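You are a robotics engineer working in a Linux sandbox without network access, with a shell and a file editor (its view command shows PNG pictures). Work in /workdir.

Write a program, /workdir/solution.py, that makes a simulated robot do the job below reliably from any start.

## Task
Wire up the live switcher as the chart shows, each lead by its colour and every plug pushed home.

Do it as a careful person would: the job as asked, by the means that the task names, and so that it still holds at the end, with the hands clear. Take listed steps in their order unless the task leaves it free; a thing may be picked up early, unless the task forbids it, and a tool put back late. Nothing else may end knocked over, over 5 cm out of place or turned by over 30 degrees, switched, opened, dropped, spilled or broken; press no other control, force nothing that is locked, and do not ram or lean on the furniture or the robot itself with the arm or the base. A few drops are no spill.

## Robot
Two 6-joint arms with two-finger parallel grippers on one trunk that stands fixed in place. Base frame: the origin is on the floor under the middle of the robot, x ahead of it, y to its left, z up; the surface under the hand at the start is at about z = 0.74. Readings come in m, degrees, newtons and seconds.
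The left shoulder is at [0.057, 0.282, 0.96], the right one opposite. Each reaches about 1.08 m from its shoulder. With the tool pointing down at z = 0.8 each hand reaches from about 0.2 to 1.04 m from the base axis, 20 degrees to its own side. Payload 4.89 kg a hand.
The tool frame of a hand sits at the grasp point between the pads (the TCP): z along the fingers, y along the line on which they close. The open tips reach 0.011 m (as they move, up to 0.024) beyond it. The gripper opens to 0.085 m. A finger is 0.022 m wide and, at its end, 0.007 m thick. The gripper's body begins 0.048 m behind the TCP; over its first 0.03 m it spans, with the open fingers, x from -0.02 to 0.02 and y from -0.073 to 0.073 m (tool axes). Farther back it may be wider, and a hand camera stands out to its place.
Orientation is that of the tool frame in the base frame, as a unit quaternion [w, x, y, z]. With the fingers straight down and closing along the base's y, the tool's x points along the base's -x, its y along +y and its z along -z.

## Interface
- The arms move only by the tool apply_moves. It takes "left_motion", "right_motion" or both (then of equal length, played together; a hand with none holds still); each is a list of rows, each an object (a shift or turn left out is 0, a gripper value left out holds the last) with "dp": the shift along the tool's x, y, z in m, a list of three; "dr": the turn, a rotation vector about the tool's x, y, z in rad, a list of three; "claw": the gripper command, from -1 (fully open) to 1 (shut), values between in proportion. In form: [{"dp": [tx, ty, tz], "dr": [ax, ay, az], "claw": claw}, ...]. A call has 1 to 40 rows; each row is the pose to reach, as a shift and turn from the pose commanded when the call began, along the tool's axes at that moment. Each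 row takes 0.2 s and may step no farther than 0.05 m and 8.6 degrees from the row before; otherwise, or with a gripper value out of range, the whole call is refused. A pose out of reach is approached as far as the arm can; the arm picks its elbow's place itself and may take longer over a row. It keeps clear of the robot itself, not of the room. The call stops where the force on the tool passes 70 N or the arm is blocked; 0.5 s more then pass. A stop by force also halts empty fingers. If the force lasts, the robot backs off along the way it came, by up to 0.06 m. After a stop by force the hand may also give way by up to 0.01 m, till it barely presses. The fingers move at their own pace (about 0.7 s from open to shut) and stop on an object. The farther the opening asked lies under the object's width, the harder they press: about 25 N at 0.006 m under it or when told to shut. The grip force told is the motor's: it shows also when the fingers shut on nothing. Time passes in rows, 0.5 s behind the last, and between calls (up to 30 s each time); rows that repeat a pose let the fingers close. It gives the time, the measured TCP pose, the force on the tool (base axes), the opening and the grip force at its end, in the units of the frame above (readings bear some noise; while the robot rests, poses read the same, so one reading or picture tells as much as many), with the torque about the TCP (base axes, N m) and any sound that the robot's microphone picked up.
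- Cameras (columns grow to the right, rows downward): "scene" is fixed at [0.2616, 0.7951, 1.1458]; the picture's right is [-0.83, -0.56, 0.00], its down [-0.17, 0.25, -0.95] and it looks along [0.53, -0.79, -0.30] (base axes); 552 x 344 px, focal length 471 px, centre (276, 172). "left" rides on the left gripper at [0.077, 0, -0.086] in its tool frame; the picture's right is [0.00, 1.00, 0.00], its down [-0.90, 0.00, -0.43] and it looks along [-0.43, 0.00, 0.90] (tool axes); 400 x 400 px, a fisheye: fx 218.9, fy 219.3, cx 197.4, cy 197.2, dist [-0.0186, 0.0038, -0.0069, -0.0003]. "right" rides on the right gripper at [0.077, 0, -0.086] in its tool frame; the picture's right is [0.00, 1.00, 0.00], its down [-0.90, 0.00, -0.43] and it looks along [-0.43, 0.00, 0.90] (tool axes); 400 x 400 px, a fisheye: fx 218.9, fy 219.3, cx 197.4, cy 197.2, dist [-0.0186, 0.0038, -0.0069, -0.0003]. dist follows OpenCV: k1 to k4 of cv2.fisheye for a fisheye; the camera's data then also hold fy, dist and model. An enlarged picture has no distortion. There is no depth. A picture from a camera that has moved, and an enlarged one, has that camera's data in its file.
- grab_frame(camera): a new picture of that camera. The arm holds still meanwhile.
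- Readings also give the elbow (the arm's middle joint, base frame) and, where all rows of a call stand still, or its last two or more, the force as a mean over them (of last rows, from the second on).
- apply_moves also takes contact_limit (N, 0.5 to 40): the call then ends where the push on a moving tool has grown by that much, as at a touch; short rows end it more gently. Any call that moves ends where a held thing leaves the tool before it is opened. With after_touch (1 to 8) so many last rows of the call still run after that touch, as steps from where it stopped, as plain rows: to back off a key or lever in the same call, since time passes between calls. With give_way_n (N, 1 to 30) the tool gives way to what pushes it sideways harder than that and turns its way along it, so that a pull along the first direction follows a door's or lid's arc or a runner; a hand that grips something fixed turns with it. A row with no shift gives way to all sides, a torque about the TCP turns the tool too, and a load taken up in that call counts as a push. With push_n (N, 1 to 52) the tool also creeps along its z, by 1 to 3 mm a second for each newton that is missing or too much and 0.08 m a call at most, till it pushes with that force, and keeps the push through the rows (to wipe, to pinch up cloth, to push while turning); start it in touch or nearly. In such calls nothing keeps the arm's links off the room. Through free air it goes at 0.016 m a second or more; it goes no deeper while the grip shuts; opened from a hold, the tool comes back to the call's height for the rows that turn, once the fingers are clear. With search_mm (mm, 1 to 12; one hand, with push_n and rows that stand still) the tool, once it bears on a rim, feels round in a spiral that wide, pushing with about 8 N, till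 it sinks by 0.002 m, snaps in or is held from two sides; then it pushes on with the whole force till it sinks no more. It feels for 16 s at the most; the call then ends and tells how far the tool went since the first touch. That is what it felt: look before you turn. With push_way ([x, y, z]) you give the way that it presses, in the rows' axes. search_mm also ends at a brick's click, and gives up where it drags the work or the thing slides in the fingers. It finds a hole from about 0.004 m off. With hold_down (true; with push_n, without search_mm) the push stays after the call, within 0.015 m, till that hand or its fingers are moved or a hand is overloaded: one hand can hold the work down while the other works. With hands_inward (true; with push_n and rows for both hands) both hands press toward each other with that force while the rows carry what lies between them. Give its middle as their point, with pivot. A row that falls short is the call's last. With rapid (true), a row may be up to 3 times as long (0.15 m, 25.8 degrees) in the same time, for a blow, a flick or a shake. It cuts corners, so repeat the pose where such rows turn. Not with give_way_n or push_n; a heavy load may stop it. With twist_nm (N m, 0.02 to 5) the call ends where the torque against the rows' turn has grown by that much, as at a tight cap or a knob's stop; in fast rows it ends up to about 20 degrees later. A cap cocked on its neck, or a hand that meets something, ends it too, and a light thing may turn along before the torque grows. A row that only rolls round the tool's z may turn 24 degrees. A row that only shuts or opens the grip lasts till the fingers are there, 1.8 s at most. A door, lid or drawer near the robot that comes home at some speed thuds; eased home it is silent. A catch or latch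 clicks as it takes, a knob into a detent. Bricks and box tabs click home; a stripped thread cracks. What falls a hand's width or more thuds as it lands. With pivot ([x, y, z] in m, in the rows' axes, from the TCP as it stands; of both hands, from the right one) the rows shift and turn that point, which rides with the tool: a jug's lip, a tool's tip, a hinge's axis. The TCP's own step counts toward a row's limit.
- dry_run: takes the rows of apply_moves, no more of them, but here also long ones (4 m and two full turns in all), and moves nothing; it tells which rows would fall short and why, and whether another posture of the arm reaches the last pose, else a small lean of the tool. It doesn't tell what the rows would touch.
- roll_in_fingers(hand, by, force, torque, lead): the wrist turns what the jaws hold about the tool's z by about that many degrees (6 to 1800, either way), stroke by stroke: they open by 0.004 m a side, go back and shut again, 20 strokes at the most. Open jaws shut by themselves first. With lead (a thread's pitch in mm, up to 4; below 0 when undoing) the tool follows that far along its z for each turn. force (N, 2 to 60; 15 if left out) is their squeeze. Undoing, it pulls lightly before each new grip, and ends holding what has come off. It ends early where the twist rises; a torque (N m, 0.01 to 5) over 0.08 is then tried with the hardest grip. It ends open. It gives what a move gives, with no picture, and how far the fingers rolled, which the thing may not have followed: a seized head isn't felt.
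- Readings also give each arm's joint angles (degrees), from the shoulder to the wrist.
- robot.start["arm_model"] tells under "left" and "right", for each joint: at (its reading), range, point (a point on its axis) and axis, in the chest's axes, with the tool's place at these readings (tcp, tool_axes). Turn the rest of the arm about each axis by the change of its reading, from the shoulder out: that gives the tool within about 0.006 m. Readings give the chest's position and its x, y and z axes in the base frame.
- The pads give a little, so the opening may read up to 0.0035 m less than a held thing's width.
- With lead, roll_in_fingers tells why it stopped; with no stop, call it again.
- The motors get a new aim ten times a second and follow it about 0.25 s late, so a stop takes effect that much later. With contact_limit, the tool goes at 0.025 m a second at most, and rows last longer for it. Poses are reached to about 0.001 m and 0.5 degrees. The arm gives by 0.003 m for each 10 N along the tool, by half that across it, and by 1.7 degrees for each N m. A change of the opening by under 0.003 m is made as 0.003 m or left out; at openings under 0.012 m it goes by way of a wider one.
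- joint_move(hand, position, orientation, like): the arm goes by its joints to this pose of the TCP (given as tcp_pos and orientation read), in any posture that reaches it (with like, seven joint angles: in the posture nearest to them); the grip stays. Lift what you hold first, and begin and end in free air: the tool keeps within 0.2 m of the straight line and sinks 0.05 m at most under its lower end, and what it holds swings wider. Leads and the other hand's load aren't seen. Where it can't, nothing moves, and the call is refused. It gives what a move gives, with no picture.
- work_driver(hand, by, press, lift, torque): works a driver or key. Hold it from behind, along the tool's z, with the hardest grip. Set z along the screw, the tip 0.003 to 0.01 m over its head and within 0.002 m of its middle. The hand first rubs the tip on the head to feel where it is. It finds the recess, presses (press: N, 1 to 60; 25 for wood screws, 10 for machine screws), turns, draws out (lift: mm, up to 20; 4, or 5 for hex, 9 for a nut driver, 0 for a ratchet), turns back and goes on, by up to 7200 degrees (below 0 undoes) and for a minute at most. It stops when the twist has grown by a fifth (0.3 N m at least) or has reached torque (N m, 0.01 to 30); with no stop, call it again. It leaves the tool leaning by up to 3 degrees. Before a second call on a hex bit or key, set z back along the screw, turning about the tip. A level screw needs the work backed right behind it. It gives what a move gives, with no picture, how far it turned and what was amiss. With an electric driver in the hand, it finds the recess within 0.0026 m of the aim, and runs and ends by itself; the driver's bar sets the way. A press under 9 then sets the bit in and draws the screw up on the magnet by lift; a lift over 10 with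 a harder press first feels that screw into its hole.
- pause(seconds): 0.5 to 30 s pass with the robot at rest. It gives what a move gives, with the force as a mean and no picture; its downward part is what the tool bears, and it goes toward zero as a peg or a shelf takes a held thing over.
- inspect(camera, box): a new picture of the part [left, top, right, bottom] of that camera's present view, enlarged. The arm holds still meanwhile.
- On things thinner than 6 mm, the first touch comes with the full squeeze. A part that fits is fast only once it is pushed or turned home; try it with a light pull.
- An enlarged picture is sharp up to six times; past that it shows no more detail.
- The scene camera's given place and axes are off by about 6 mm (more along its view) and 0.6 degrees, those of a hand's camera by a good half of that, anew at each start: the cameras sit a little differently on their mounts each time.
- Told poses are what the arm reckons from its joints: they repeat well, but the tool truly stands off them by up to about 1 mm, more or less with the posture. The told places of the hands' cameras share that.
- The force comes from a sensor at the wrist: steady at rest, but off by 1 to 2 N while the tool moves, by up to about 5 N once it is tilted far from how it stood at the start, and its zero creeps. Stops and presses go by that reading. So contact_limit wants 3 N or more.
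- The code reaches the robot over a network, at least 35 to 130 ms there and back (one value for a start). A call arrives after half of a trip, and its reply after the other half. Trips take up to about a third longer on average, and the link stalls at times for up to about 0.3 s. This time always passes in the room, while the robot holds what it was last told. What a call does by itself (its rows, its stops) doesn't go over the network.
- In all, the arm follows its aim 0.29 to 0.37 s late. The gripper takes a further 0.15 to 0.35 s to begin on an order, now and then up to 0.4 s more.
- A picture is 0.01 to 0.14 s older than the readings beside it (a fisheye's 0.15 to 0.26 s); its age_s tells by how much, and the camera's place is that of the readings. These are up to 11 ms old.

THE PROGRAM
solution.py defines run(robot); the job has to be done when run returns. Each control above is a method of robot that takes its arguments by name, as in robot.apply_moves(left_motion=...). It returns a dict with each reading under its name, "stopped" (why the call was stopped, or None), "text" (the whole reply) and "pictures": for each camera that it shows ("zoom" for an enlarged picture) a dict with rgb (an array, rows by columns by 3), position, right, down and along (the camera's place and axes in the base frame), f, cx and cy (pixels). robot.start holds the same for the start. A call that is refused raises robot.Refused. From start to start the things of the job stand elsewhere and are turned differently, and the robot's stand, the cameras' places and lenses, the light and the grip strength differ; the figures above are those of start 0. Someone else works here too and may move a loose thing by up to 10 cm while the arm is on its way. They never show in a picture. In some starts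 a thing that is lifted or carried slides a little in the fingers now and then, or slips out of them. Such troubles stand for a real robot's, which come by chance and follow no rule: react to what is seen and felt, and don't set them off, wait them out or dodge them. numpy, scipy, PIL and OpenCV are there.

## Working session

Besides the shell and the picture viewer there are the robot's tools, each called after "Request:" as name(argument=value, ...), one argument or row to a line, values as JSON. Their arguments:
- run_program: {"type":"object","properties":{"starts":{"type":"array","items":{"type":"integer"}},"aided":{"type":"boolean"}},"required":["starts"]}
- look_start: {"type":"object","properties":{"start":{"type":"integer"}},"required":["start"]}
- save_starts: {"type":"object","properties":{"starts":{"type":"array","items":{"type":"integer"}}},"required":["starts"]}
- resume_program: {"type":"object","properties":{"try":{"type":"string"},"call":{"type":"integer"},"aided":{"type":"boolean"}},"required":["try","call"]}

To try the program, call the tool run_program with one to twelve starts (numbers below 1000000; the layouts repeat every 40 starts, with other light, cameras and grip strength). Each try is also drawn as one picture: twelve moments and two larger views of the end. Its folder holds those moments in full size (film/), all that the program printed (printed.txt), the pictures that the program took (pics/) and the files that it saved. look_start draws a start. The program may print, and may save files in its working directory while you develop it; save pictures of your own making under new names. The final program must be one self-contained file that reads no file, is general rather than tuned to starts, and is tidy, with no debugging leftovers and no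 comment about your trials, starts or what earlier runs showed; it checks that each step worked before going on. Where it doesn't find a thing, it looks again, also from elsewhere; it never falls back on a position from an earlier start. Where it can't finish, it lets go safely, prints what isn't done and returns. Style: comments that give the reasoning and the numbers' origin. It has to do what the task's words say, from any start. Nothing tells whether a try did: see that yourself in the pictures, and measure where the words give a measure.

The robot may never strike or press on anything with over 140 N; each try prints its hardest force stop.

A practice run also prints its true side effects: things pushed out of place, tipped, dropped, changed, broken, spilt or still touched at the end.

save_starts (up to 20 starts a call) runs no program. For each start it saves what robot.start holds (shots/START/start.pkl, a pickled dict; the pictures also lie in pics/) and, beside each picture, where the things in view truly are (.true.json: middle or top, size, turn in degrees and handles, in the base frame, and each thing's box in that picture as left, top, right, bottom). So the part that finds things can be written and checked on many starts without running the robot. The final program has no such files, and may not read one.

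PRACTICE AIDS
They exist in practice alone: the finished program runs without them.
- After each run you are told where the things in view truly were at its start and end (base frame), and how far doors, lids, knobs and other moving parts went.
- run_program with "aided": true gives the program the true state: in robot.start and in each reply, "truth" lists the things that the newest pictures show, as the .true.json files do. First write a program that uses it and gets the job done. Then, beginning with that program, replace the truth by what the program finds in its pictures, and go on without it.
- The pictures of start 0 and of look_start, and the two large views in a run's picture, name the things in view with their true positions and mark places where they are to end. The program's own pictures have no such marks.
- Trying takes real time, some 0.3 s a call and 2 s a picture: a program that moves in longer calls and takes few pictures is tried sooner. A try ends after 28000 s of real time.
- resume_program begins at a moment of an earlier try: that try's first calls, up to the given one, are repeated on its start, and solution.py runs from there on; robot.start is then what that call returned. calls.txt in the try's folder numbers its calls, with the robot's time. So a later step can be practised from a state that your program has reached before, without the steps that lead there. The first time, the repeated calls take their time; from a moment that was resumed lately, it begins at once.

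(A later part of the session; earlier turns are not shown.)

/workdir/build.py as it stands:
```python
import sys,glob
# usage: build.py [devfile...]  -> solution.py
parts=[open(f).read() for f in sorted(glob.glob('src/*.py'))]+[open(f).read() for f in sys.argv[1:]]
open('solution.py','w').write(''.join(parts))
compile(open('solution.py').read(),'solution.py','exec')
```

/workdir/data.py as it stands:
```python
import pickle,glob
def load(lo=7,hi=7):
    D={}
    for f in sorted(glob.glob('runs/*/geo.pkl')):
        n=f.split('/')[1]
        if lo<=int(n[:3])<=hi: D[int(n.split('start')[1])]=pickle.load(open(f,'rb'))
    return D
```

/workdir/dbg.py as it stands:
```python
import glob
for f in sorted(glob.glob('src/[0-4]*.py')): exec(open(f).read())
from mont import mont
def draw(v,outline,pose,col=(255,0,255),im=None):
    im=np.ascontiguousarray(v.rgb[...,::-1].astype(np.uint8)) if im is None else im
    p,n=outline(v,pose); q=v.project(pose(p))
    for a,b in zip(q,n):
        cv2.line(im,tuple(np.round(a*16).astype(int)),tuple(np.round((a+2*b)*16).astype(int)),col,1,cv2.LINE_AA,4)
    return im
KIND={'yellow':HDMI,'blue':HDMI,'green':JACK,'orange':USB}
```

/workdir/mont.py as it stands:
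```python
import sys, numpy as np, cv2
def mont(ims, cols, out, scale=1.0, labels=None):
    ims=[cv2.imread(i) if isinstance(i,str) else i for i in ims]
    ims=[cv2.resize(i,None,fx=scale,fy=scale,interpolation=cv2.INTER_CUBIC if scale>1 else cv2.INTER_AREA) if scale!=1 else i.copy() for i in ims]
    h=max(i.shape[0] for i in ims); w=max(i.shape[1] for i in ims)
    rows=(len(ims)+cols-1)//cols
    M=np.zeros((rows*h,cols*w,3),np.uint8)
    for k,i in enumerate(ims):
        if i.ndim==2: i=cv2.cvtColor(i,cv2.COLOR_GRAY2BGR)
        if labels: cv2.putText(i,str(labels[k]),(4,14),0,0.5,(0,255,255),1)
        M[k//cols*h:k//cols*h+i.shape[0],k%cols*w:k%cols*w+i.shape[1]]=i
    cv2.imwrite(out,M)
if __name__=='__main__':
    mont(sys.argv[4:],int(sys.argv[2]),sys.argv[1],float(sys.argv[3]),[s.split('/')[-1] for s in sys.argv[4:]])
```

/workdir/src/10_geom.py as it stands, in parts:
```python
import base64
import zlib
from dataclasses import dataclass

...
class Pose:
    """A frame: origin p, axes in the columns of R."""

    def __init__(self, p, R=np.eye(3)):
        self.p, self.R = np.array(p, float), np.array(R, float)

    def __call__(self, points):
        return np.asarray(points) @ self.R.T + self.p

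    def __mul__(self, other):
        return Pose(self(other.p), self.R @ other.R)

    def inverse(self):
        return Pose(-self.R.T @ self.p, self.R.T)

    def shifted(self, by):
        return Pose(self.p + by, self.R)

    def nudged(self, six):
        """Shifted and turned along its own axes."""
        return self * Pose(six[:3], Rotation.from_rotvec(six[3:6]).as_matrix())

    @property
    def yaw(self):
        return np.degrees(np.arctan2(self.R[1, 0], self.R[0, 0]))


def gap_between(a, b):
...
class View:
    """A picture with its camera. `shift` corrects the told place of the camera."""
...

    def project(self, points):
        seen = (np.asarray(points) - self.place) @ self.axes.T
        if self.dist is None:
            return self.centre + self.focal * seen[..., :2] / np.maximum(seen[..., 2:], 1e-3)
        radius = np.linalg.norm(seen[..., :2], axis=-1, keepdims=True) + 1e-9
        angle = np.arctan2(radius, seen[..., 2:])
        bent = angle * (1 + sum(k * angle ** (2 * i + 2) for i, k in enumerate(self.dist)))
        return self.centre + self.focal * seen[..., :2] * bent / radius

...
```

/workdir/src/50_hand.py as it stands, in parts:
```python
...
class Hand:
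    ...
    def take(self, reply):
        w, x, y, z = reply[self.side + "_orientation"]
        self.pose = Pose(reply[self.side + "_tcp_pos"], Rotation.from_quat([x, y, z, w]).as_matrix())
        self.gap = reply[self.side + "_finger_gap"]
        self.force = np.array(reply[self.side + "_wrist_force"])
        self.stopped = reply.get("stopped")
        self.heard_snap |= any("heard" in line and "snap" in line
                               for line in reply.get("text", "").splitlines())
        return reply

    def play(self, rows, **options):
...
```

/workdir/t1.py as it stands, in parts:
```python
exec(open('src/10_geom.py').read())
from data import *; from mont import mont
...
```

Request:
run_program(
  starts=[0,8,19,27,42,45],
  aided=true,
)

```text
start 0: the program crashed; ended at 2 s after 2 calls; force stops 0; side effects: none; picture: runs/008_start0/film.png
truly, at the start (base frame, m): yellow lead middle [0.72, 0.262, 0.743]; yellow plug middle [0.843, 0.443, 0.746], turned -97.0 degrees; yellow plug middle [0.792, 0.056, 0.746], turned -97.0 degrees; green lead middle [0.66, 0.249, 0.744]; green plug middle [0.749, 0.338, 0.747], turned -101.0 degrees; green plug middle [0.723, 0.132, 0.747], turned -101.0 degrees; blue lead middle [0.65, -0.238, 0.743]; blue plug middle [0.694, -0.024, 0.746], turned -74.0 degrees; blue plug middle [0.799, -0.399, 0.746], turned -75.0 degrees; orange lead middle [0.679, -0.197, 0.743]; orange plug middle [0.772, -0.116, 0.745], turned -108.0 degrees; orange plug middle [0.712, -0.318, 0.745], turned -108.0 degrees; desk microphone middle [0.897, 0.172, 0.872], turned -86.0 degrees; remote camera middle [0.92, 0.315, 0.817], turned -90.0 degrees; recorder middle [0.909, -0.223, 0.775], turned -92.0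 degrees; monitor middle [0.919, -0.37, 0.842], turned -90.0 degrees
truly, at the end (base frame, m): yellow lead middle [0.72, 0.262, 0.743]; yellow plug middle [0.843, 0.443, 0.746], turned -97.0 degrees; yellow plug middle [0.792, 0.056, 0.746], turned -97.0 degrees; green lead middle [0.66, 0.249, 0.744]; green plug middle [0.749, 0.338, 0.747], turned -101.0 degrees; green plug middle [0.723, 0.132, 0.747], turned -101.0 degrees; blue lead middle [0.65, -0.238, 0.743]; blue plug middle [0.694, -0.024, 0.746], turned -74.0 degrees; blue plug middle [0.799, -0.399, 0.746], turned -75.0 degrees; orange lead middle [0.679, -0.197, 0.743]; orange plug middle [0.772, -0.116, 0.745], turned -108.0 degrees; orange plug middle [0.712, -0.318, 0.745], turned -108.0 degrees; desk microphone middle [0.897, 0.172, 0.872], turned -86.0 degrees; remote camera middle [0.92, 0.315, 0.817], turned -90.0 degrees; switcher middle [0.919, -0.02, 0.78], turned -90.0 degrees; recorder middle [0.909, -0.223, 0.775], turned -92.0 degrees
Traceback (most recent call last):
  File "solution.py", line 501, in run
    v=keep('fingers',h,h.look(h.pose.p,0.055)); o,sh=camera_offset(v,h.pose,h.gap); h.camera_shift=o; print(h.side,o.round(4),round(sh,2))
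                       ~~~~~~^^^^^^^^^^^^^^^^
  File "solution.py", line 490, in look
    return self.picture(self.robot.inspect, "zoom", box=box.tolist())
           ~~~~~~~~~~~~^^^^^^^^^^^^^^^^^^^^^^^^^^^^^^^^^^^^^^^^^^^^^^
  File "solution.py", line 476, in picture
    picture = self.take(call(camera=self.side, **options))["pictures"][name]
              ~~~~~~~~~^^^^^^^^^^^^^^^^^^^^^^^^^^^^^^^^^^^
  File "solution.py", line 425, in take
    w, x, y, z = reply[self.side + "_orientation"]
                 ~~~~~^^^^^^^^^^^^^^^^^^^^^^^^^^^^
KeyError: 'left_orientation'

start 8: the program crashed; ended at 3 s after 2 calls; force stops 0; side effects: none; picture: runs/008_start8/film.png
truly, at the start (base frame, m): yellow lead middle [0.763, 0.217, 0.744]; yellow plug middle [0.887, 0.391, 0.746], turned -98.0 degrees; yellow plug middle [0.847, 0.024, 0.746], turned -91.0 degrees; green lead middle [0.749, 0.187, 0.745]; green plug middle [0.863, 0.237, 0.747], turned -123.0 degrees; green plug middle [0.776, 0.066, 0.747], turned -110.0 degrees; blue lead middle [0.68, -0.27, 0.743]; blue plug middle [0.812, -0.096, 0.746], turned -101.0 degrees; blue plug middle [0.741, -0.479, 0.746], turned -100.0 degrees; orange lead middle [0.74, -0.311, 0.743]; orange plug middle [0.799, -0.202, 0.745], turned -86.0 degrees; orange plug middle [0.812, -0.411, 0.745], turned -86.0 degrees; monitor middle [0.969, -0.42, 0.842], turned -90.0 degrees
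truly, at the end (base frame, m): yellow lead middle [0.763, 0.217, 0.744]; yellow plug middle [0.887, 0.391, 0.746], turned -98.0 degrees; yellow plug middle [0.847, 0.024, 0.746], turned -91.0 degrees; green lead middle [0.749, 0.187, 0.745]; green plug middle [0.863, 0.237, 0.747], turned -123.0 degrees; green plug middle [0.776, 0.066, 0.747], turned -110.0 degrees; blue lead middle [0.68, -0.27, 0.743]; blue plug middle [0.812, -0.096, 0.746], turned -101.0 degrees; blue plug middle [0.741, -0.479, 0.746], turned -100.0 degrees; orange lead middle [0.74, -0.311, 0.743]; orange plug middle [0.799, -0.202, 0.745], turned -86.0 degrees; orange plug middle [0.812, -0.411, 0.745], turned -86.0 degrees; desk microphone middle [0.938, 0.122, 0.872], turned -86.0 degrees; remote camera middle [0.97, 0.265, 0.817], turned -90.0 degrees; monitor middle [0.969, -0.42, 0.842], turned -90.0 degrees
Traceback (most recent call last):
  File "solution.py", line 501, in run
    v=keep('fingers',h,h.look(h.pose.p,0.055)); o,sh=camera_offset(v,h.pose,h.gap); h.camera_shift=o; print(h.side,o.round(4),round(sh,2))
                       ~~~~~~^^^^^^^^^^^^^^^^
  File "solution.py", line 490, in look
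    return self.picture(self.robot.inspect, "zoom", box=box.tolist())
           ~~~~~~~~~~~~^^^^^^^^^^^^^^^^^^^^^^^^^^^^^^^^^^^^^^^^^^^^^^
  File "solution.py", line 476, in picture
    picture = self.take(call(camera=self.side, **options))["pictures"][name]
              ~~~~~~~~~^^^^^^^^^^^^^^^^^^^^^^^^^^^^^^^^^^^
  File "solution.py", line 425, in take
    w, x, y, z = reply[self.side + "_orientation"]
                 ~~~~~^^^^^^^^^^^^^^^^^^^^^^^^^^^^
KeyError: 'left_orientation'

start 19: the program crashed; ended at 3 s after 2 calls; force stops 0; side effects: none; picture: runs/008_start19/film.png
truly, at the start (base frame, m): yellow lead middle [0.588, 0.135, 0.724]; yellow plug middle [0.686, 0.326, 0.748], turned -87.0 degrees; yellow plug middle [0.684, -0.06, 0.748], turned -95.0 degrees; green lead middle [0.716, 0.142, 0.743]; green plug middle [0.788, 0.25, 0.747], turned -88.0 degrees; green plug middle [0.797, 0.04, 0.747], turned -88.0 degrees; blue lead middle [0.69, -0.352, 0.744]; blue plug middle [0.783, -0.156, 0.746], turned -91.0 degrees; blue plug middle [0.784, -0.546, 0.746], turned -90.0 degrees; orange lead middle [0.69, -0.31, 0.744]; orange plug middle [0.742, -0.205, 0.746], turned -89.0 degrees; orange plug middle [0.771, -0.404, 0.745], turned -83.0 degrees; desk microphone middle [0.885, 0.133, 0.872], turned -84.0 degrees
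truly, at the end (base frame, m): yellow lead middle [0.588, 0.135, 0.724]; yellow plug middle [0.686, 0.326, 0.748], turned -87.0 degrees; yellow plug middle [0.684, -0.06, 0.748], turned -95.0 degrees; green lead middle [0.716, 0.142, 0.743]; green plug middle [0.788, 0.25, 0.747], turned -88.0 degrees; green plug middle [0.797, 0.04, 0.747], turned -88.0 degrees; blue lead middle [0.69, -0.352, 0.744]; blue plug middle [0.783, -0.156, 0.746], turned -91.0 degrees; blue plug middle [0.784, -0.546, 0.746], turned -90.0 degrees; orange lead middle [0.69, -0.31, 0.744]; orange plug middle [0.742, -0.205, 0.746], turned -89.0 degrees; orange plug middle [0.771, -0.404, 0.745], turned -83.0 degrees; desk microphone middle [0.885, 0.133, 0.872], turned -84.0 degrees; remote camera middle [0.92, 0.265, 0.817], turned -90.0 degrees; switcher middle [0.919, -0.07, 0.78], turned -90.0 degrees
Traceback (most recent call last):
  File "solution.py", line 501, in run
    v=keep('fingers',h,h.look(h.pose.p,0.055)); o,sh=camera_offset(v,h.pose,h.gap); h.camera_shift=o; print(h.side,o.round(4),round(sh,2))
                       ~~~~~~^^^^^^^^^^^^^^^^
  File "solution.py", line 490, in look
    return self.picture(self.robot.inspect, "zoom", box=box.tolist())
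           ~~~~~~~~~~~~^^^^^^^^^^^^^^^^^^^^^^^^^^^^^^^^^^^^^^^^^^^^^^
  File "solution.py", line 476, in picture
    picture = self.take(call(camera=self.side, **options))["pictures"][name]
              ~~~~~~~~~^^^^^^^^^^^^^^^^^^^^^^^^^^^^^^^^^^^
  File "solution.py", line 425, in take
    w, x, y, z = reply[self.side + "_orientation"]
                 ~~~~~^^^^^^^^^^^^^^^^^^^^^^^^^^^^
KeyError: 'left_orientation'

start 27: the program crashed; ended at 3 s after 2 calls; force stops 0; side effects: none; picture: runs/008_start27/film.png
truly, at the start (base frame, m): yellow lead middle [0.606, 0.17, 0.743]; yellow plug middle [0.696, 0.37, 0.746], turned -87.0 degrees; yellow plug middle [0.713, -0.02, 0.746], turned -87.0 degrees; green lead middle [0.707, 0.137, 0.743]; green plug middle [0.78, 0.245, 0.747], turned -88.0 degrees; green plug middle [0.788, 0.035, 0.747], turned -88.0 degrees; blue lead middle [0.633, -0.247, 0.743]; blue plug middle [0.75, -0.063, 0.746], turned -96.0 degrees; blue plug middle [0.711, -0.451, 0.746], turned -96.0 degrees; orange lead middle [0.695, -0.229, 0.743]; orange plug middle [0.793, -0.154, 0.745], turned -110.0 degrees; orange plug middle [0.72, -0.351, 0.745], turned -110.0 degrees; monitor middle [0.908, -0.388, 0.842], turned -98.0 degrees; recorder middle [0.919, -0.225, 0.775], turned -90.0 degrees
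truly, at the end (base frame, m): yellow lead middle [0.606, 0.17, 0.743]; yellow plug middle [0.696, 0.37, 0.746], turned -87.0 degrees; yellow plug middle [0.713, -0.02, 0.746], turned -87.0 degrees; green lead middle [0.707, 0.137, 0.743]; green plug middle [0.78, 0.245, 0.747], turned -88.0 degrees; green plug middle [0.788, 0.035, 0.747], turned -88.0 degrees; blue lead middle [0.633, -0.247, 0.743]; blue plug middle [0.75, -0.063, 0.746], turned -96.0 degrees; blue plug middle [0.711, -0.451, 0.746], turned -96.0 degrees; orange lead middle [0.695, -0.229, 0.743]; orange plug middle [0.793, -0.154, 0.745], turned -110.0 degrees; orange plug middle [0.72, -0.351, 0.745], turned -110.0 degrees; remote camera middle [0.92, 0.315, 0.817], turned -90.0 degrees; desk microphone middle [0.92, 0.18, 0.872], turned -90.0 degrees; monitor middle [0.908, -0.388, 0.842], turned -98.0 degrees; switcher middle [0.919, -0.02, 0.78], turned -90.0 degrees
Traceback (most recent call last):
  File "solution.py", line 501, in run
    v=keep('fingers',h,h.look(h.pose.p,0.055)); o,sh=camera_offset(v,h.pose,h.gap); h.camera_shift=o; print(h.side,o.round(4),round(sh,2))
                       ~~~~~~^^^^^^^^^^^^^^^^
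  File "solution.py", line 490, in look
    return self.picture(self.robot.inspect, "zoom", box=box.tolist())
           ~~~~~~~~~~~~^^^^^^^^^^^^^^^^^^^^^^^^^^^^^^^^^^^^^^^^^^^^^^
  File "solution.py", line 476, in picture
    picture = self.take(call(camera=self.side, **options))["pictures"][name]
              ~~~~~~~~~^^^^^^^^^^^^^^^^^^^^^^^^^^^^^^^^^^^
  File "solution.py", line 425, in take
    w, x, y, z = reply[self.side + "_orientation"]
                 ~~~~~^^^^^^^^^^^^^^^^^^^^^^^^^^^^
KeyError: 'left_orientation'

start 42: the program crashed; ended at 3 s after 2 calls; force stops 0; side effects: none; picture: runs/008_start42/film.png
truly, at the start (base frame, m): yellow lead middle [0.67, 0.136, 0.743]; yellow plug middle [0.804, 0.308, 0.746], turned -101.0 degrees; yellow plug middle [0.729, -0.074, 0.746], turned -101.0 degrees; green lead middle [0.743, 0.149, 0.743]; green plug middle [0.835, 0.241, 0.747], turned -99.0 degrees; green plug middle [0.803, 0.033, 0.747], turned -99.0 degrees; blue lead middle [0.669, -0.328, 0.743]; blue plug middle [0.778, -0.14, 0.746], turned -94.0 degrees; blue plug middle [0.755, -0.529, 0.746], turned -93.0 degrees; orange lead middle [0.703, -0.336, 0.743]; orange plug middle [0.772, -0.233, 0.745], turned -92.0 degrees; orange plug middle [0.766, -0.443, 0.745], turned -92.0 degrees; recorder middle [0.953, -0.317, 0.775], turned -91.0 degrees; monitor middle [0.969, -0.47, 0.842], turned -90.0 degrees
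truly, at the end (base frame, m): yellow lead middle [0.67, 0.136, 0.743]; yellow plug middle [0.804, 0.308, 0.746], turned -101.0 degrees; yellow plug middle [0.729, -0.074, 0.746], turned -101.0 degrees; green lead middle [0.743, 0.149, 0.743]; green plug middle [0.835, 0.241, 0.747], turned -99.0 degrees; green plug middle [0.803, 0.033, 0.747], turned -99.0 degrees; blue lead middle [0.669, -0.328, 0.743]; blue plug middle [0.778, -0.14, 0.746], turned -94.0 degrees; blue plug middle [0.755, -0.529, 0.746], turned -93.0 degrees; orange lead middle [0.703, -0.336, 0.743]; orange plug middle [0.772, -0.233, 0.745], turned -92.0 degrees; orange plug middle [0.766, -0.443, 0.745], turned -92.0 degrees; remote camera middle [0.97, 0.215, 0.817], turned -90.0 degrees; desk microphone middle [0.936, 0.072, 0.872], turned -87.0 degrees; recorder middle [0.953, -0.317, 0.775], turned -91.0 degrees; monitor middle [0.969, -0.47, 0.842], turned -90.0 degrees
Traceback (most recent call last):
  File "solution.py", line 501, in run
    v=keep('fingers',h,h.look(h.pose.p,0.055)); o,sh=camera_offset(v,h.pose,h.gap); h.camera_shift=o; print(h.side,o.round(4),round(sh,2))
                       ~~~~~~^^^^^^^^^^^^^^^^
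  File "solution.py", line 490, in look
    return self.picture(self.robot.inspect, "zoom", box=box.tolist())
           ~~~~~~~~~~~~^^^^^^^^^^^^^^^^^^^^^^^^^^^^^^^^^^^^^^^^^^^^^^
  File "solution.py", line 476, in picture
    picture = self.take(call(camera=self.side, **options))["pictures"][name]
              ~~~~~~~~~^^^^^^^^^^^^^^^^^^^^^^^^^^^^^^^^^^^
  File "solution.py", line 425, in take
    w, x, y, z = reply[self.side + "_orientation"]
                 ~~~~~^^^^^^^^^^^^^^^^^^^^^^^^^^^^
KeyError: 'left_orientation'

start 45: the program crashed; ended at 3 s after 2 calls; force stops 0; side effects: none; picture: runs/008_start45/film.png
truly, at the start (base frame, m): yellow lead middle [0.681, 0.229, 0.743]; yellow plug middle [0.809, 0.4, 0.746], turned -101.0 degrees; yellow plug middle [0.761, 0.024, 0.746], turned -101.0 degrees; green lead middle [0.703, 0.26, 0.743]; green plug middle [0.799, 0.35, 0.747], turned -99.0 degrees; green plug middle [0.758, 0.143, 0.747], turned -100.0 degrees; blue lead middle [0.663, -0.241, 0.743]; blue plug middle [0.79, -0.062, 0.746], turned -100.0 degrees; blue plug middle [0.723, -0.447, 0.746], turned -98.0 degrees; orange lead middle [0.685, -0.242, 0.745]; orange plug middle [0.71, -0.121, 0.746], turned -71.0 degrees; orange plug middle [0.783, -0.322, 0.745], turned -74.0 degrees; desk microphone middle [0.888, 0.173, 0.872], turned -88.0 degrees; remote camera middle [0.919, 0.307, 0.817], turned -88.0 degrees; monitor middle [0.919, -0.37, 0.842], turned -90.0 degrees
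truly, at the end (base frame, m): yellow lead middle [0.681, 0.229, 0.743]; yellow plug middle [0.809, 0.4, 0.746], turned -101.0 degrees; yellow plug middle [0.761, 0.024, 0.746], turned -101.0 degrees; green lead middle [0.703, 0.26, 0.743]; green plug middle [0.799, 0.35, 0.747], turned -99.0 degrees; green plug middle [0.758, 0.143, 0.747], turned -100.0 degrees; blue lead middle [0.663, -0.241, 0.743]; blue plug middle [0.79, -0.062, 0.746], turned -100.0 degrees; blue plug middle [0.723, -0.447, 0.746], turned -98.0 degrees; orange lead middle [0.685, -0.242, 0.745]; orange plug middle [0.71, -0.121, 0.746], turned -71.0 degrees; orange plug middle [0.783, -0.322, 0.745], turned -74.0 degrees; desk microphone middle [0.888, 0.173, 0.872], turned -88.0 degrees; remote camera middle [0.919, 0.307, 0.817], turned -88.0 degrees; switcher middle [0.919, -0.02, 0.78], turned -90.0 degrees; monitor middle [0.919, -0.37, 0.842], turned -90.0 degrees
Traceback (most recent call last):
  File "solution.py", line 501, in run
    v=keep('fingers',h,h.look(h.pose.p,0.055)); o,sh=camera_offset(v,h.pose,h.gap); h.camera_shift=o; print(h.side,o.round(4),round(sh,2))
                       ~~~~~~^^^^^^^^^^^^^^^^
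  File "solution.py", line 490, in look
    return self.picture(self.robot.inspect, "zoom", box=box.tolist())
           ~~~~~~~~~~~~^^^^^^^^^^^^^^^^^^^^^^^^^^^^^^^^^^^^^^^^^^^^^^
  File "solution.py", line 476, in picture
    picture = self.take(call(camera=self.side, **options))["pictures"][name]
              ~~~~~~~~~^^^^^^^^^^^^^^^^^^^^^^^^^^^^^^^^^^^
  File "solution.py", line 425, in take
    w, x, y, z = reply[self.side + "_orientation"]
                 ~~~~~^^^^^^^^^^^^^^^^^^^^^^^^^^^^
KeyError: 'left_orientation'
```

```bash
cd /workdir && python3 - <<'E'
s=open('src/50_hand.py').read()
s=s.replace('''            picture = self.take(call(camera=self.side, **options))["pictures"][name]
''','''            picture = call(camera=self.side, **options)["pictures"][name]
            self.pose = View(picture).pose * self.lens.pose.inverse() * self.lens_pose
''').replace('''        self.stopped = reply.get("stopped")
        self.heard_snap |= any("heard" in line and "snap" in line
                               for line in reply.get("text", "").splitlines())
        return reply
''','''        self.stopped = reply.get("stopped")
        self.heard_snap |= any("heard" in line and "snap" in line
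                               for line in reply.get("text", "").splitlines())
''')
open('src/50_hand.py','w').write(s)
s=open('src/10_geom.py').read()
s=s.replace('''    def project(self, points):''','''    @property
    def pose(self):
        return Pose(self.place, Rotation.from_matrix(self.axes.T).as_matrix())

    def project(self, points):''').replace("import base64\nimport zlib\n","")
open('src/10_geom.py','w').write(s)
E
python3 build.py dev/collect.py; python3 -c "
import pickle;d=pickle.load(open('shots/0/start.pkl','rb'));print(d.keys());print({k:v for k,v in d['pictures']['left'].items() if k!='rgb'}); print(d['arm_model']['left'])"
```

```text
dict_keys(['stopped', 'text', 't', 'left_tcp_pos', 'left_orientation', 'left_wrist_force', 'left_torque', 'left_finger_gap', 'left_grip_force', 'left_joint angles', 'left_elbow', 'right_tcp_pos', 'right_orientation', 'right_wrist_force', 'right_torque', 'right_finger_gap', 'right_grip_force', 'right_joint angles', 'right_elbow', 'chest position', 'chest axes', 'pictures', 'arm_model'])
{'position': array([0.4932, 0.2727, 1.0995]), 'right': array([ 2.7e-03,  1.0e+00, -8.0e-04]), 'down': array([ 0.9017, -0.0021,  0.4324]), 'along': array([ 0.4323, -0.0018, -0.9017]), 'f': 218.9, 'cx': 197.4, 'cy': 197.2, 'fy': 219.3, 'dist': array([-0.0186,  0.0038, -0.0069, -0.0003]), 'model': 'fisheye', 'age_s': 0.175}
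{'at': [1.43, 5.8, 0.0, 103.21, 109.04, 89.96, 1.36], 'range': [[-170.0, 170.0], [-95.0, 112.0], [0.0, 0.0], [2.0, 164.0], [-66.0, 273.0], [-170.0, 170.0], [-175.0, 175.0]], 'point': [[0.06, 0.42, 0.0], [0.0566, 0.282, 0.0], [0.0566, 0.282, 0.0], [0.1027, 0.4119, 0.4228], [0.4733, 0.4027, 0.2952], [0.4701, 0.2757, 0.2952], [0.5701, 0.2731, 0.1953]], 'axis': [[0.0, 0.0, -1.0], [0.025, 0.9997, 0.0], [0.0, 0.0, 0.0], [0.025, 0.9997, 0.0], [-0.025, -0.9997, 0.0], [0.9997, -0.025, 0.0007], [-0.0007, 0.0008, 1.0]], 'slides': [False, False, False, False, False, False, False], 'tcp': [0.5702, 0.273, 0.0532], 'tool_axes': [[-1.0, 0.0013, -0.0007], [0.0013, 1.0, -0.0008], [0.0007, -0.0008, -1.0]]}
```

Request:
run_program(
  starts=[19],
  aided=true,
)

```text
start 19: the program crashed; ended at 25 s after 29 calls; force stops 0; side effects: none; picture: runs/009_start19/film.png
truly, at the start (base frame, m): yellow lead middle [0.588, 0.135, 0.724]; yellow plug middle [0.686, 0.326, 0.748], turned -87.0 degrees; yellow plug middle [0.684, -0.06, 0.748], turned -95.0 degrees; green lead middle [0.716, 0.142, 0.743]; green plug middle [0.788, 0.25, 0.747], turned -88.0 degrees; green plug middle [0.797, 0.04, 0.747], turned -88.0 degrees; blue lead middle [0.69, -0.352, 0.744]; blue plug middle [0.783, -0.156, 0.746], turned -91.0 degrees; blue plug middle [0.784, -0.546, 0.746], turned -90.0 degrees; orange lead middle [0.69, -0.31, 0.744]; orange plug middle [0.742, -0.205, 0.746], turned -89.0 degrees; orange plug middle [0.771, -0.404, 0.745], turned -83.0 degrees; desk microphone middle [0.885, 0.133, 0.872], turned -84.0 degrees
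truly, at the end (base frame, m): yellow lead middle [0.588, 0.135, 0.724]; yellow plug middle [0.686, 0.326, 0.748], turned -87.0 degrees; yellow plug middle [0.684, -0.06, 0.748], turned -95.0 degrees; green lead middle [0.716, 0.142, 0.743]; green plug middle [0.788, 0.25, 0.747], turned -88.0 degrees; green plug middle [0.797, 0.04, 0.747], turned -88.0 degrees; blue lead middle [0.69, -0.352, 0.744]; blue plug middle [0.783, -0.156, 0.746], turned -91.0 degrees; blue plug middle [0.784, -0.546, 0.746], turned -90.0 degrees; orange lead middle [0.69, -0.31, 0.744]; orange plug middle [0.742, -0.205, 0.746], turned -89.0 degrees; orange plug middle [0.771, -0.404, 0.745], turned -83.0 degrees; switcher middle [0.919, -0.07, 0.78], turned -90.0 degrees; recorder middle [0.907, -0.268, 0.775], turned -91.0 degrees; desk microphone middle [0.885, 0.133, 0.872], turned -84.0 degrees; monitor middle [0.919, -0.42, 0.842], turned -90.0 degrees
left [-0.0049  0.0023  0.0018] 0.95
right [ 0.0023 -0.0013  0.0007] 0.99
Traceback (most recent call last):
  File "solution.py", line 510, in run
    sw=T['switcher']['centre']
       ~^^^^^^^^^^^^
KeyError: 'switcher'
```

Request:
run_program(
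  starts=[19],
  aided=true,
)

```text
start 19: the program ran to its end; ended at 31 s after 36 calls; force stops 0; side effects: none; picture: runs/010_start19/film.png
truly, at the start (base frame, m): yellow lead middle [0.588, 0.135, 0.724]; yellow plug middle [0.686, 0.326, 0.748], turned -87.0 degrees; yellow plug middle [0.684, -0.06, 0.748], turned -95.0 degrees; green lead middle [0.716, 0.142, 0.743]; green plug middle [0.788, 0.25, 0.747], turned -88.0 degrees; green plug middle [0.797, 0.04, 0.747], turned -88.0 degrees; blue lead middle [0.69, -0.352, 0.744]; blue plug middle [0.783, -0.156, 0.746], turned -91.0 degrees; blue plug middle [0.784, -0.546, 0.746], turned -90.0 degrees; orange lead middle [0.69, -0.31, 0.744]; orange plug middle [0.742, -0.205, 0.746], turned -89.0 degrees; orange plug middle [0.771, -0.404, 0.745], turned -83.0 degrees; desk microphone middle [0.885, 0.133, 0.872], turned -84.0 degrees
truly, at the end (base frame, m): yellow lead middle [0.588, 0.135, 0.724]; yellow plug middle [0.686, 0.326, 0.748], turned -87.0 degrees; yellow plug middle [0.684, -0.06, 0.748], turned -95.0 degrees; green lead middle [0.716, 0.142, 0.743]; green plug middle [0.788, 0.25, 0.747], turned -88.0 degrees; green plug middle [0.797, 0.04, 0.747], turned -88.0 degrees; blue lead middle [0.69, -0.352, 0.744]; blue plug middle [0.783, -0.156, 0.746], turned -91.0 degrees; blue plug middle [0.784, -0.546, 0.746], turned -90.0 degrees; orange lead middle [0.69, -0.31, 0.744]; orange plug middle [0.742, -0.205, 0.746], turned -89.0 degrees; orange plug middle [0.771, -0.404, 0.745], turned -83.0 degrees; monitor middle [0.919, -0.42, 0.842], turned -90.0 degrees; recorder middle [0.907, -0.268, 0.775], turned -91.0 degrees; remote camera middle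 [0.92, 0.265, 0.817], turned -90.0 degrees
left [-0.0049  0.0023  0.0018] 0.95
right [ 0.0023 -0.0013  0.0007] 0.99
```

Request:
run_program(
  starts=[8,27,42,45],
  aided=true,
)

```text
start 8: the program ran to its end; ended at 35 s after 44 calls; force stops 0; side effects: none; picture: runs/011_start8/film.png
truly, at the start (base frame, m): yellow lead middle [0.763, 0.217, 0.744]; yellow plug middle [0.887, 0.391, 0.746], turned -98.0 degrees; yellow plug middle [0.847, 0.024, 0.746], turned -91.0 degrees; green lead middle [0.749, 0.187, 0.745]; green plug middle [0.863, 0.237, 0.747], turned -123.0 degrees; green plug middle [0.776, 0.066, 0.747], turned -110.0 degrees; blue lead middle [0.68, -0.27, 0.743]; blue plug middle [0.812, -0.096, 0.746], turned -101.0 degrees; blue plug middle [0.741, -0.479, 0.746], turned -100.0 degrees; orange lead middle [0.74, -0.311, 0.743]; orange plug middle [0.799, -0.202, 0.745], turned -86.0 degrees; orange plug middle [0.812, -0.411, 0.745], turned -86.0 degrees; monitor middle [0.969, -0.42, 0.842], turned -90.0 degrees
truly, at the end (base frame, m): yellow lead middle [0.763, 0.217, 0.744]; yellow plug middle [0.887, 0.391, 0.746], turned -98.0 degrees; yellow plug middle [0.847, 0.024, 0.746], turned -91.0 degrees; green lead middle [0.749, 0.187, 0.745]; green plug middle [0.863, 0.237, 0.747], turned -123.0 degrees; green plug middle [0.776, 0.066, 0.747], turned -110.0 degrees; blue lead middle [0.68, -0.27, 0.743]; blue plug middle [0.812, -0.096, 0.746], turned -101.0 degrees; blue plug middle [0.741, -0.479, 0.746], turned -100.0 degrees; orange lead middle [0.74, -0.311, 0.743]; orange plug middle [0.799, -0.202, 0.745], turned -86.0 degrees; orange plug middle [0.812, -0.411, 0.745], turned -86.0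 degrees
left [-0.0046 -0.0013  0.0055] 0.66
right [ 0.0006 -0.0053 -0.0049] 0.97

start 27: the program ran to its end; ended at 32 s after 39 calls; force stops 0; side effects: none; picture: runs/011_start27/film.png
truly, at the start (base frame, m): yellow lead middle [0.606, 0.17, 0.743]; yellow plug middle [0.696, 0.37, 0.746], turned -87.0 degrees; yellow plug middle [0.713, -0.02, 0.746], turned -87.0 degrees; green lead middle [0.707, 0.137, 0.743]; green plug middle [0.78, 0.245, 0.747], turned -88.0 degrees; green plug middle [0.788, 0.035, 0.747], turned -88.0 degrees; blue lead middle [0.633, -0.247, 0.743]; blue plug middle [0.75, -0.063, 0.746], turned -96.0 degrees; blue plug middle [0.711, -0.451, 0.746], turned -96.0 degrees; orange lead middle [0.695, -0.229, 0.743]; orange plug middle [0.793, -0.154, 0.745], turned -110.0 degrees; orange plug middle [0.72, -0.351, 0.745], turned -110.0 degrees; monitor middle [0.908, -0.388, 0.842], turned -98.0 degrees; recorder middle [0.919, -0.225, 0.775], turned -90.0 degrees
truly, at the end (base frame, m): yellow lead middle [0.606, 0.17, 0.743]; yellow plug middle [0.696, 0.37, 0.746], turned -87.0 degrees; yellow plug middle [0.713, -0.02, 0.746], turned -87.0 degrees; green lead middle [0.707, 0.137, 0.743]; green plug middle [0.78, 0.245, 0.747], turned -88.0 degrees; green plug middle [0.788, 0.035, 0.747], turned -88.0 degrees; blue lead middle [0.633, -0.247, 0.743]; blue plug middle [0.75, -0.063, 0.746], turned -96.0 degrees; blue plug middle [0.711, -0.451, 0.746], turned -96.0 degrees; orange lead middle [0.695, -0.229, 0.743]; orange plug middle [0.793, -0.154, 0.745], turned -110.0 degrees; orange plug middle [0.72, -0.351, 0.745], turned -110.0 degrees; monitor middle [0.908, -0.388, 0.842],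 turned -98.0 degrees; remote camera middle [0.92, 0.315, 0.817], turned -90.0 degrees
left [ 0.0006  0.0025 -0.002 ] 0.99
right [ 0.     -0.0055  0.0023] 1.0

start 42: the program ran to its end; ended at 29 s after 37 calls; force stops 0; side effects: none; picture: runs/011_start42/film.png
truly, at the start (base frame, m): yellow lead middle [0.67, 0.136, 0.743]; yellow plug middle [0.804, 0.308, 0.746], turned -101.0 degrees; yellow plug middle [0.729, -0.074, 0.746], turned -101.0 degrees; green lead middle [0.743, 0.149, 0.743]; green plug middle [0.835, 0.241, 0.747], turned -99.0 degrees; green plug middle [0.803, 0.033, 0.747], turned -99.0 degrees; blue lead middle [0.669, -0.328, 0.743]; blue plug middle [0.778, -0.14, 0.746], turned -94.0 degrees; blue plug middle [0.755, -0.529, 0.746], turned -93.0 degrees; orange lead middle [0.703, -0.336, 0.743]; orange plug middle [0.772, -0.233, 0.745], turned -92.0 degrees; orange plug middle [0.766, -0.443, 0.745], turned -92.0 degrees; recorder middle [0.953, -0.317, 0.775], turned -91.0 degrees; monitor middle [0.969, -0.47, 0.842], turned -90.0 degrees
truly, at the end (base frame, m): yellow lead middle [0.67, 0.136, 0.743]; yellow plug middle [0.804, 0.308, 0.746], turned -101.0 degrees; yellow plug middle [0.729, -0.074, 0.746], turned -101.0 degrees; green lead middle [0.743, 0.149, 0.743]; green plug middle [0.835, 0.241, 0.747], turned -99.0 degrees; green plug middle [0.803, 0.033, 0.747], turned -99.0 degrees; blue lead middle [0.669, -0.328, 0.743]; blue plug middle [0.778, -0.14, 0.746], turned -94.0 degrees; blue plug middle [0.755, -0.529, 0.746], turned -93.0 degrees; orange lead middle [0.703, -0.336, 0.743]; orange plug middle [0.772, -0.233, 0.745], turned -92.0 degrees; orange plug middle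 [0.766, -0.443, 0.745], turned -92.0 degrees
left [-0.0004 -0.     -0.0011] 0.82
right [0.0043 0.0004 0.0025] 0.99

start 45: the program ran to its end; ended at 30 s after 36 calls; force stops 0; side effects: none; picture: runs/011_start45/film.png
truly, at the start (base frame, m): yellow lead middle [0.681, 0.229, 0.743]; yellow plug middle [0.809, 0.4, 0.746], turned -101.0 degrees; yellow plug middle [0.761, 0.024, 0.746], turned -101.0 degrees; green lead middle [0.703, 0.26, 0.743]; green plug middle [0.799, 0.35, 0.747], turned -99.0 degrees; green plug middle [0.758, 0.143, 0.747], turned -100.0 degrees; blue lead middle [0.663, -0.241, 0.743]; blue plug middle [0.79, -0.062, 0.746], turned -100.0 degrees; blue plug middle [0.723, -0.447, 0.746], turned -98.0 degrees; orange lead middle [0.685, -0.242, 0.745]; orange plug middle [0.71, -0.121, 0.746], turned -71.0 degrees; orange plug middle [0.783, -0.322, 0.745], turned -74.0 degrees; desk microphone middle [0.888, 0.173, 0.872], turned -88.0 degrees; remote camera middle [0.919, 0.307, 0.817], turned -88.0 degrees; monitor middle [0.919, -0.37, 0.842], turned -90.0 degrees
truly, at the end (base frame, m): yellow lead middle [0.681, 0.229, 0.743]; yellow plug middle [0.809, 0.4, 0.746], turned -101.0 degrees; yellow plug middle [0.761, 0.024, 0.746], turned -101.0 degrees; green lead middle [0.703, 0.26, 0.743]; green plug middle [0.799, 0.35, 0.747], turned -99.0 degrees; green plug middle [0.758, 0.143, 0.747], turned -100.0 degrees; blue lead middle [0.663, -0.241, 0.743]; blue plug middle [0.79, -0.062, 0.746], turned -100.0 degrees; blue plug middle [0.723, -0.447, 0.746], turned -98.0 degrees; orange lead middle [0.685, -0.242, 0.745]; orange plug middle [0.71, -0.121, 0.746], turned -71.0 degrees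; orange plug middle [0.783, -0.322, 0.745], turned -74.0 degrees; monitor middle [0.919, -0.37, 0.842], turned -90.0 degrees; remote camera middle [0.919, 0.307, 0.817], turned -88.0 degrees
left [-0.0051  0.0004  0.0043] 0.73
right [ 0.0016  0.0002 -0.0001] 0.91
```

```bash
cd /workdir && cat >> dbg.py <<'E'
def mk(d):
    v=View.__new__(View); v.__dict__.update(d); v.rgb=v.rgb.astype(np.float32); return v
def show(v): return v.rgb[::-1,::-1,::-1].astype(np.uint8).copy()
E
cat > t5.py <<'E'
from dbg import *
from data import *
D=load(10,11)
ims=[]
for s in (19,42):
    ims+=[show(mk(c)) for h,c,_ in D[s]['socket']][:13]+[show(mk(c)) for h,c,_ in D[s]['chart']+D[s]['chartbox']]
mont(ims,7,'v/a.png',0.6)
print({s:len(D[s]['socket']) for s in D})
E
python3 t5.py
```

```text
{19: 12, 27: 13, 42: 11, 45: 12, 8: 14}
```

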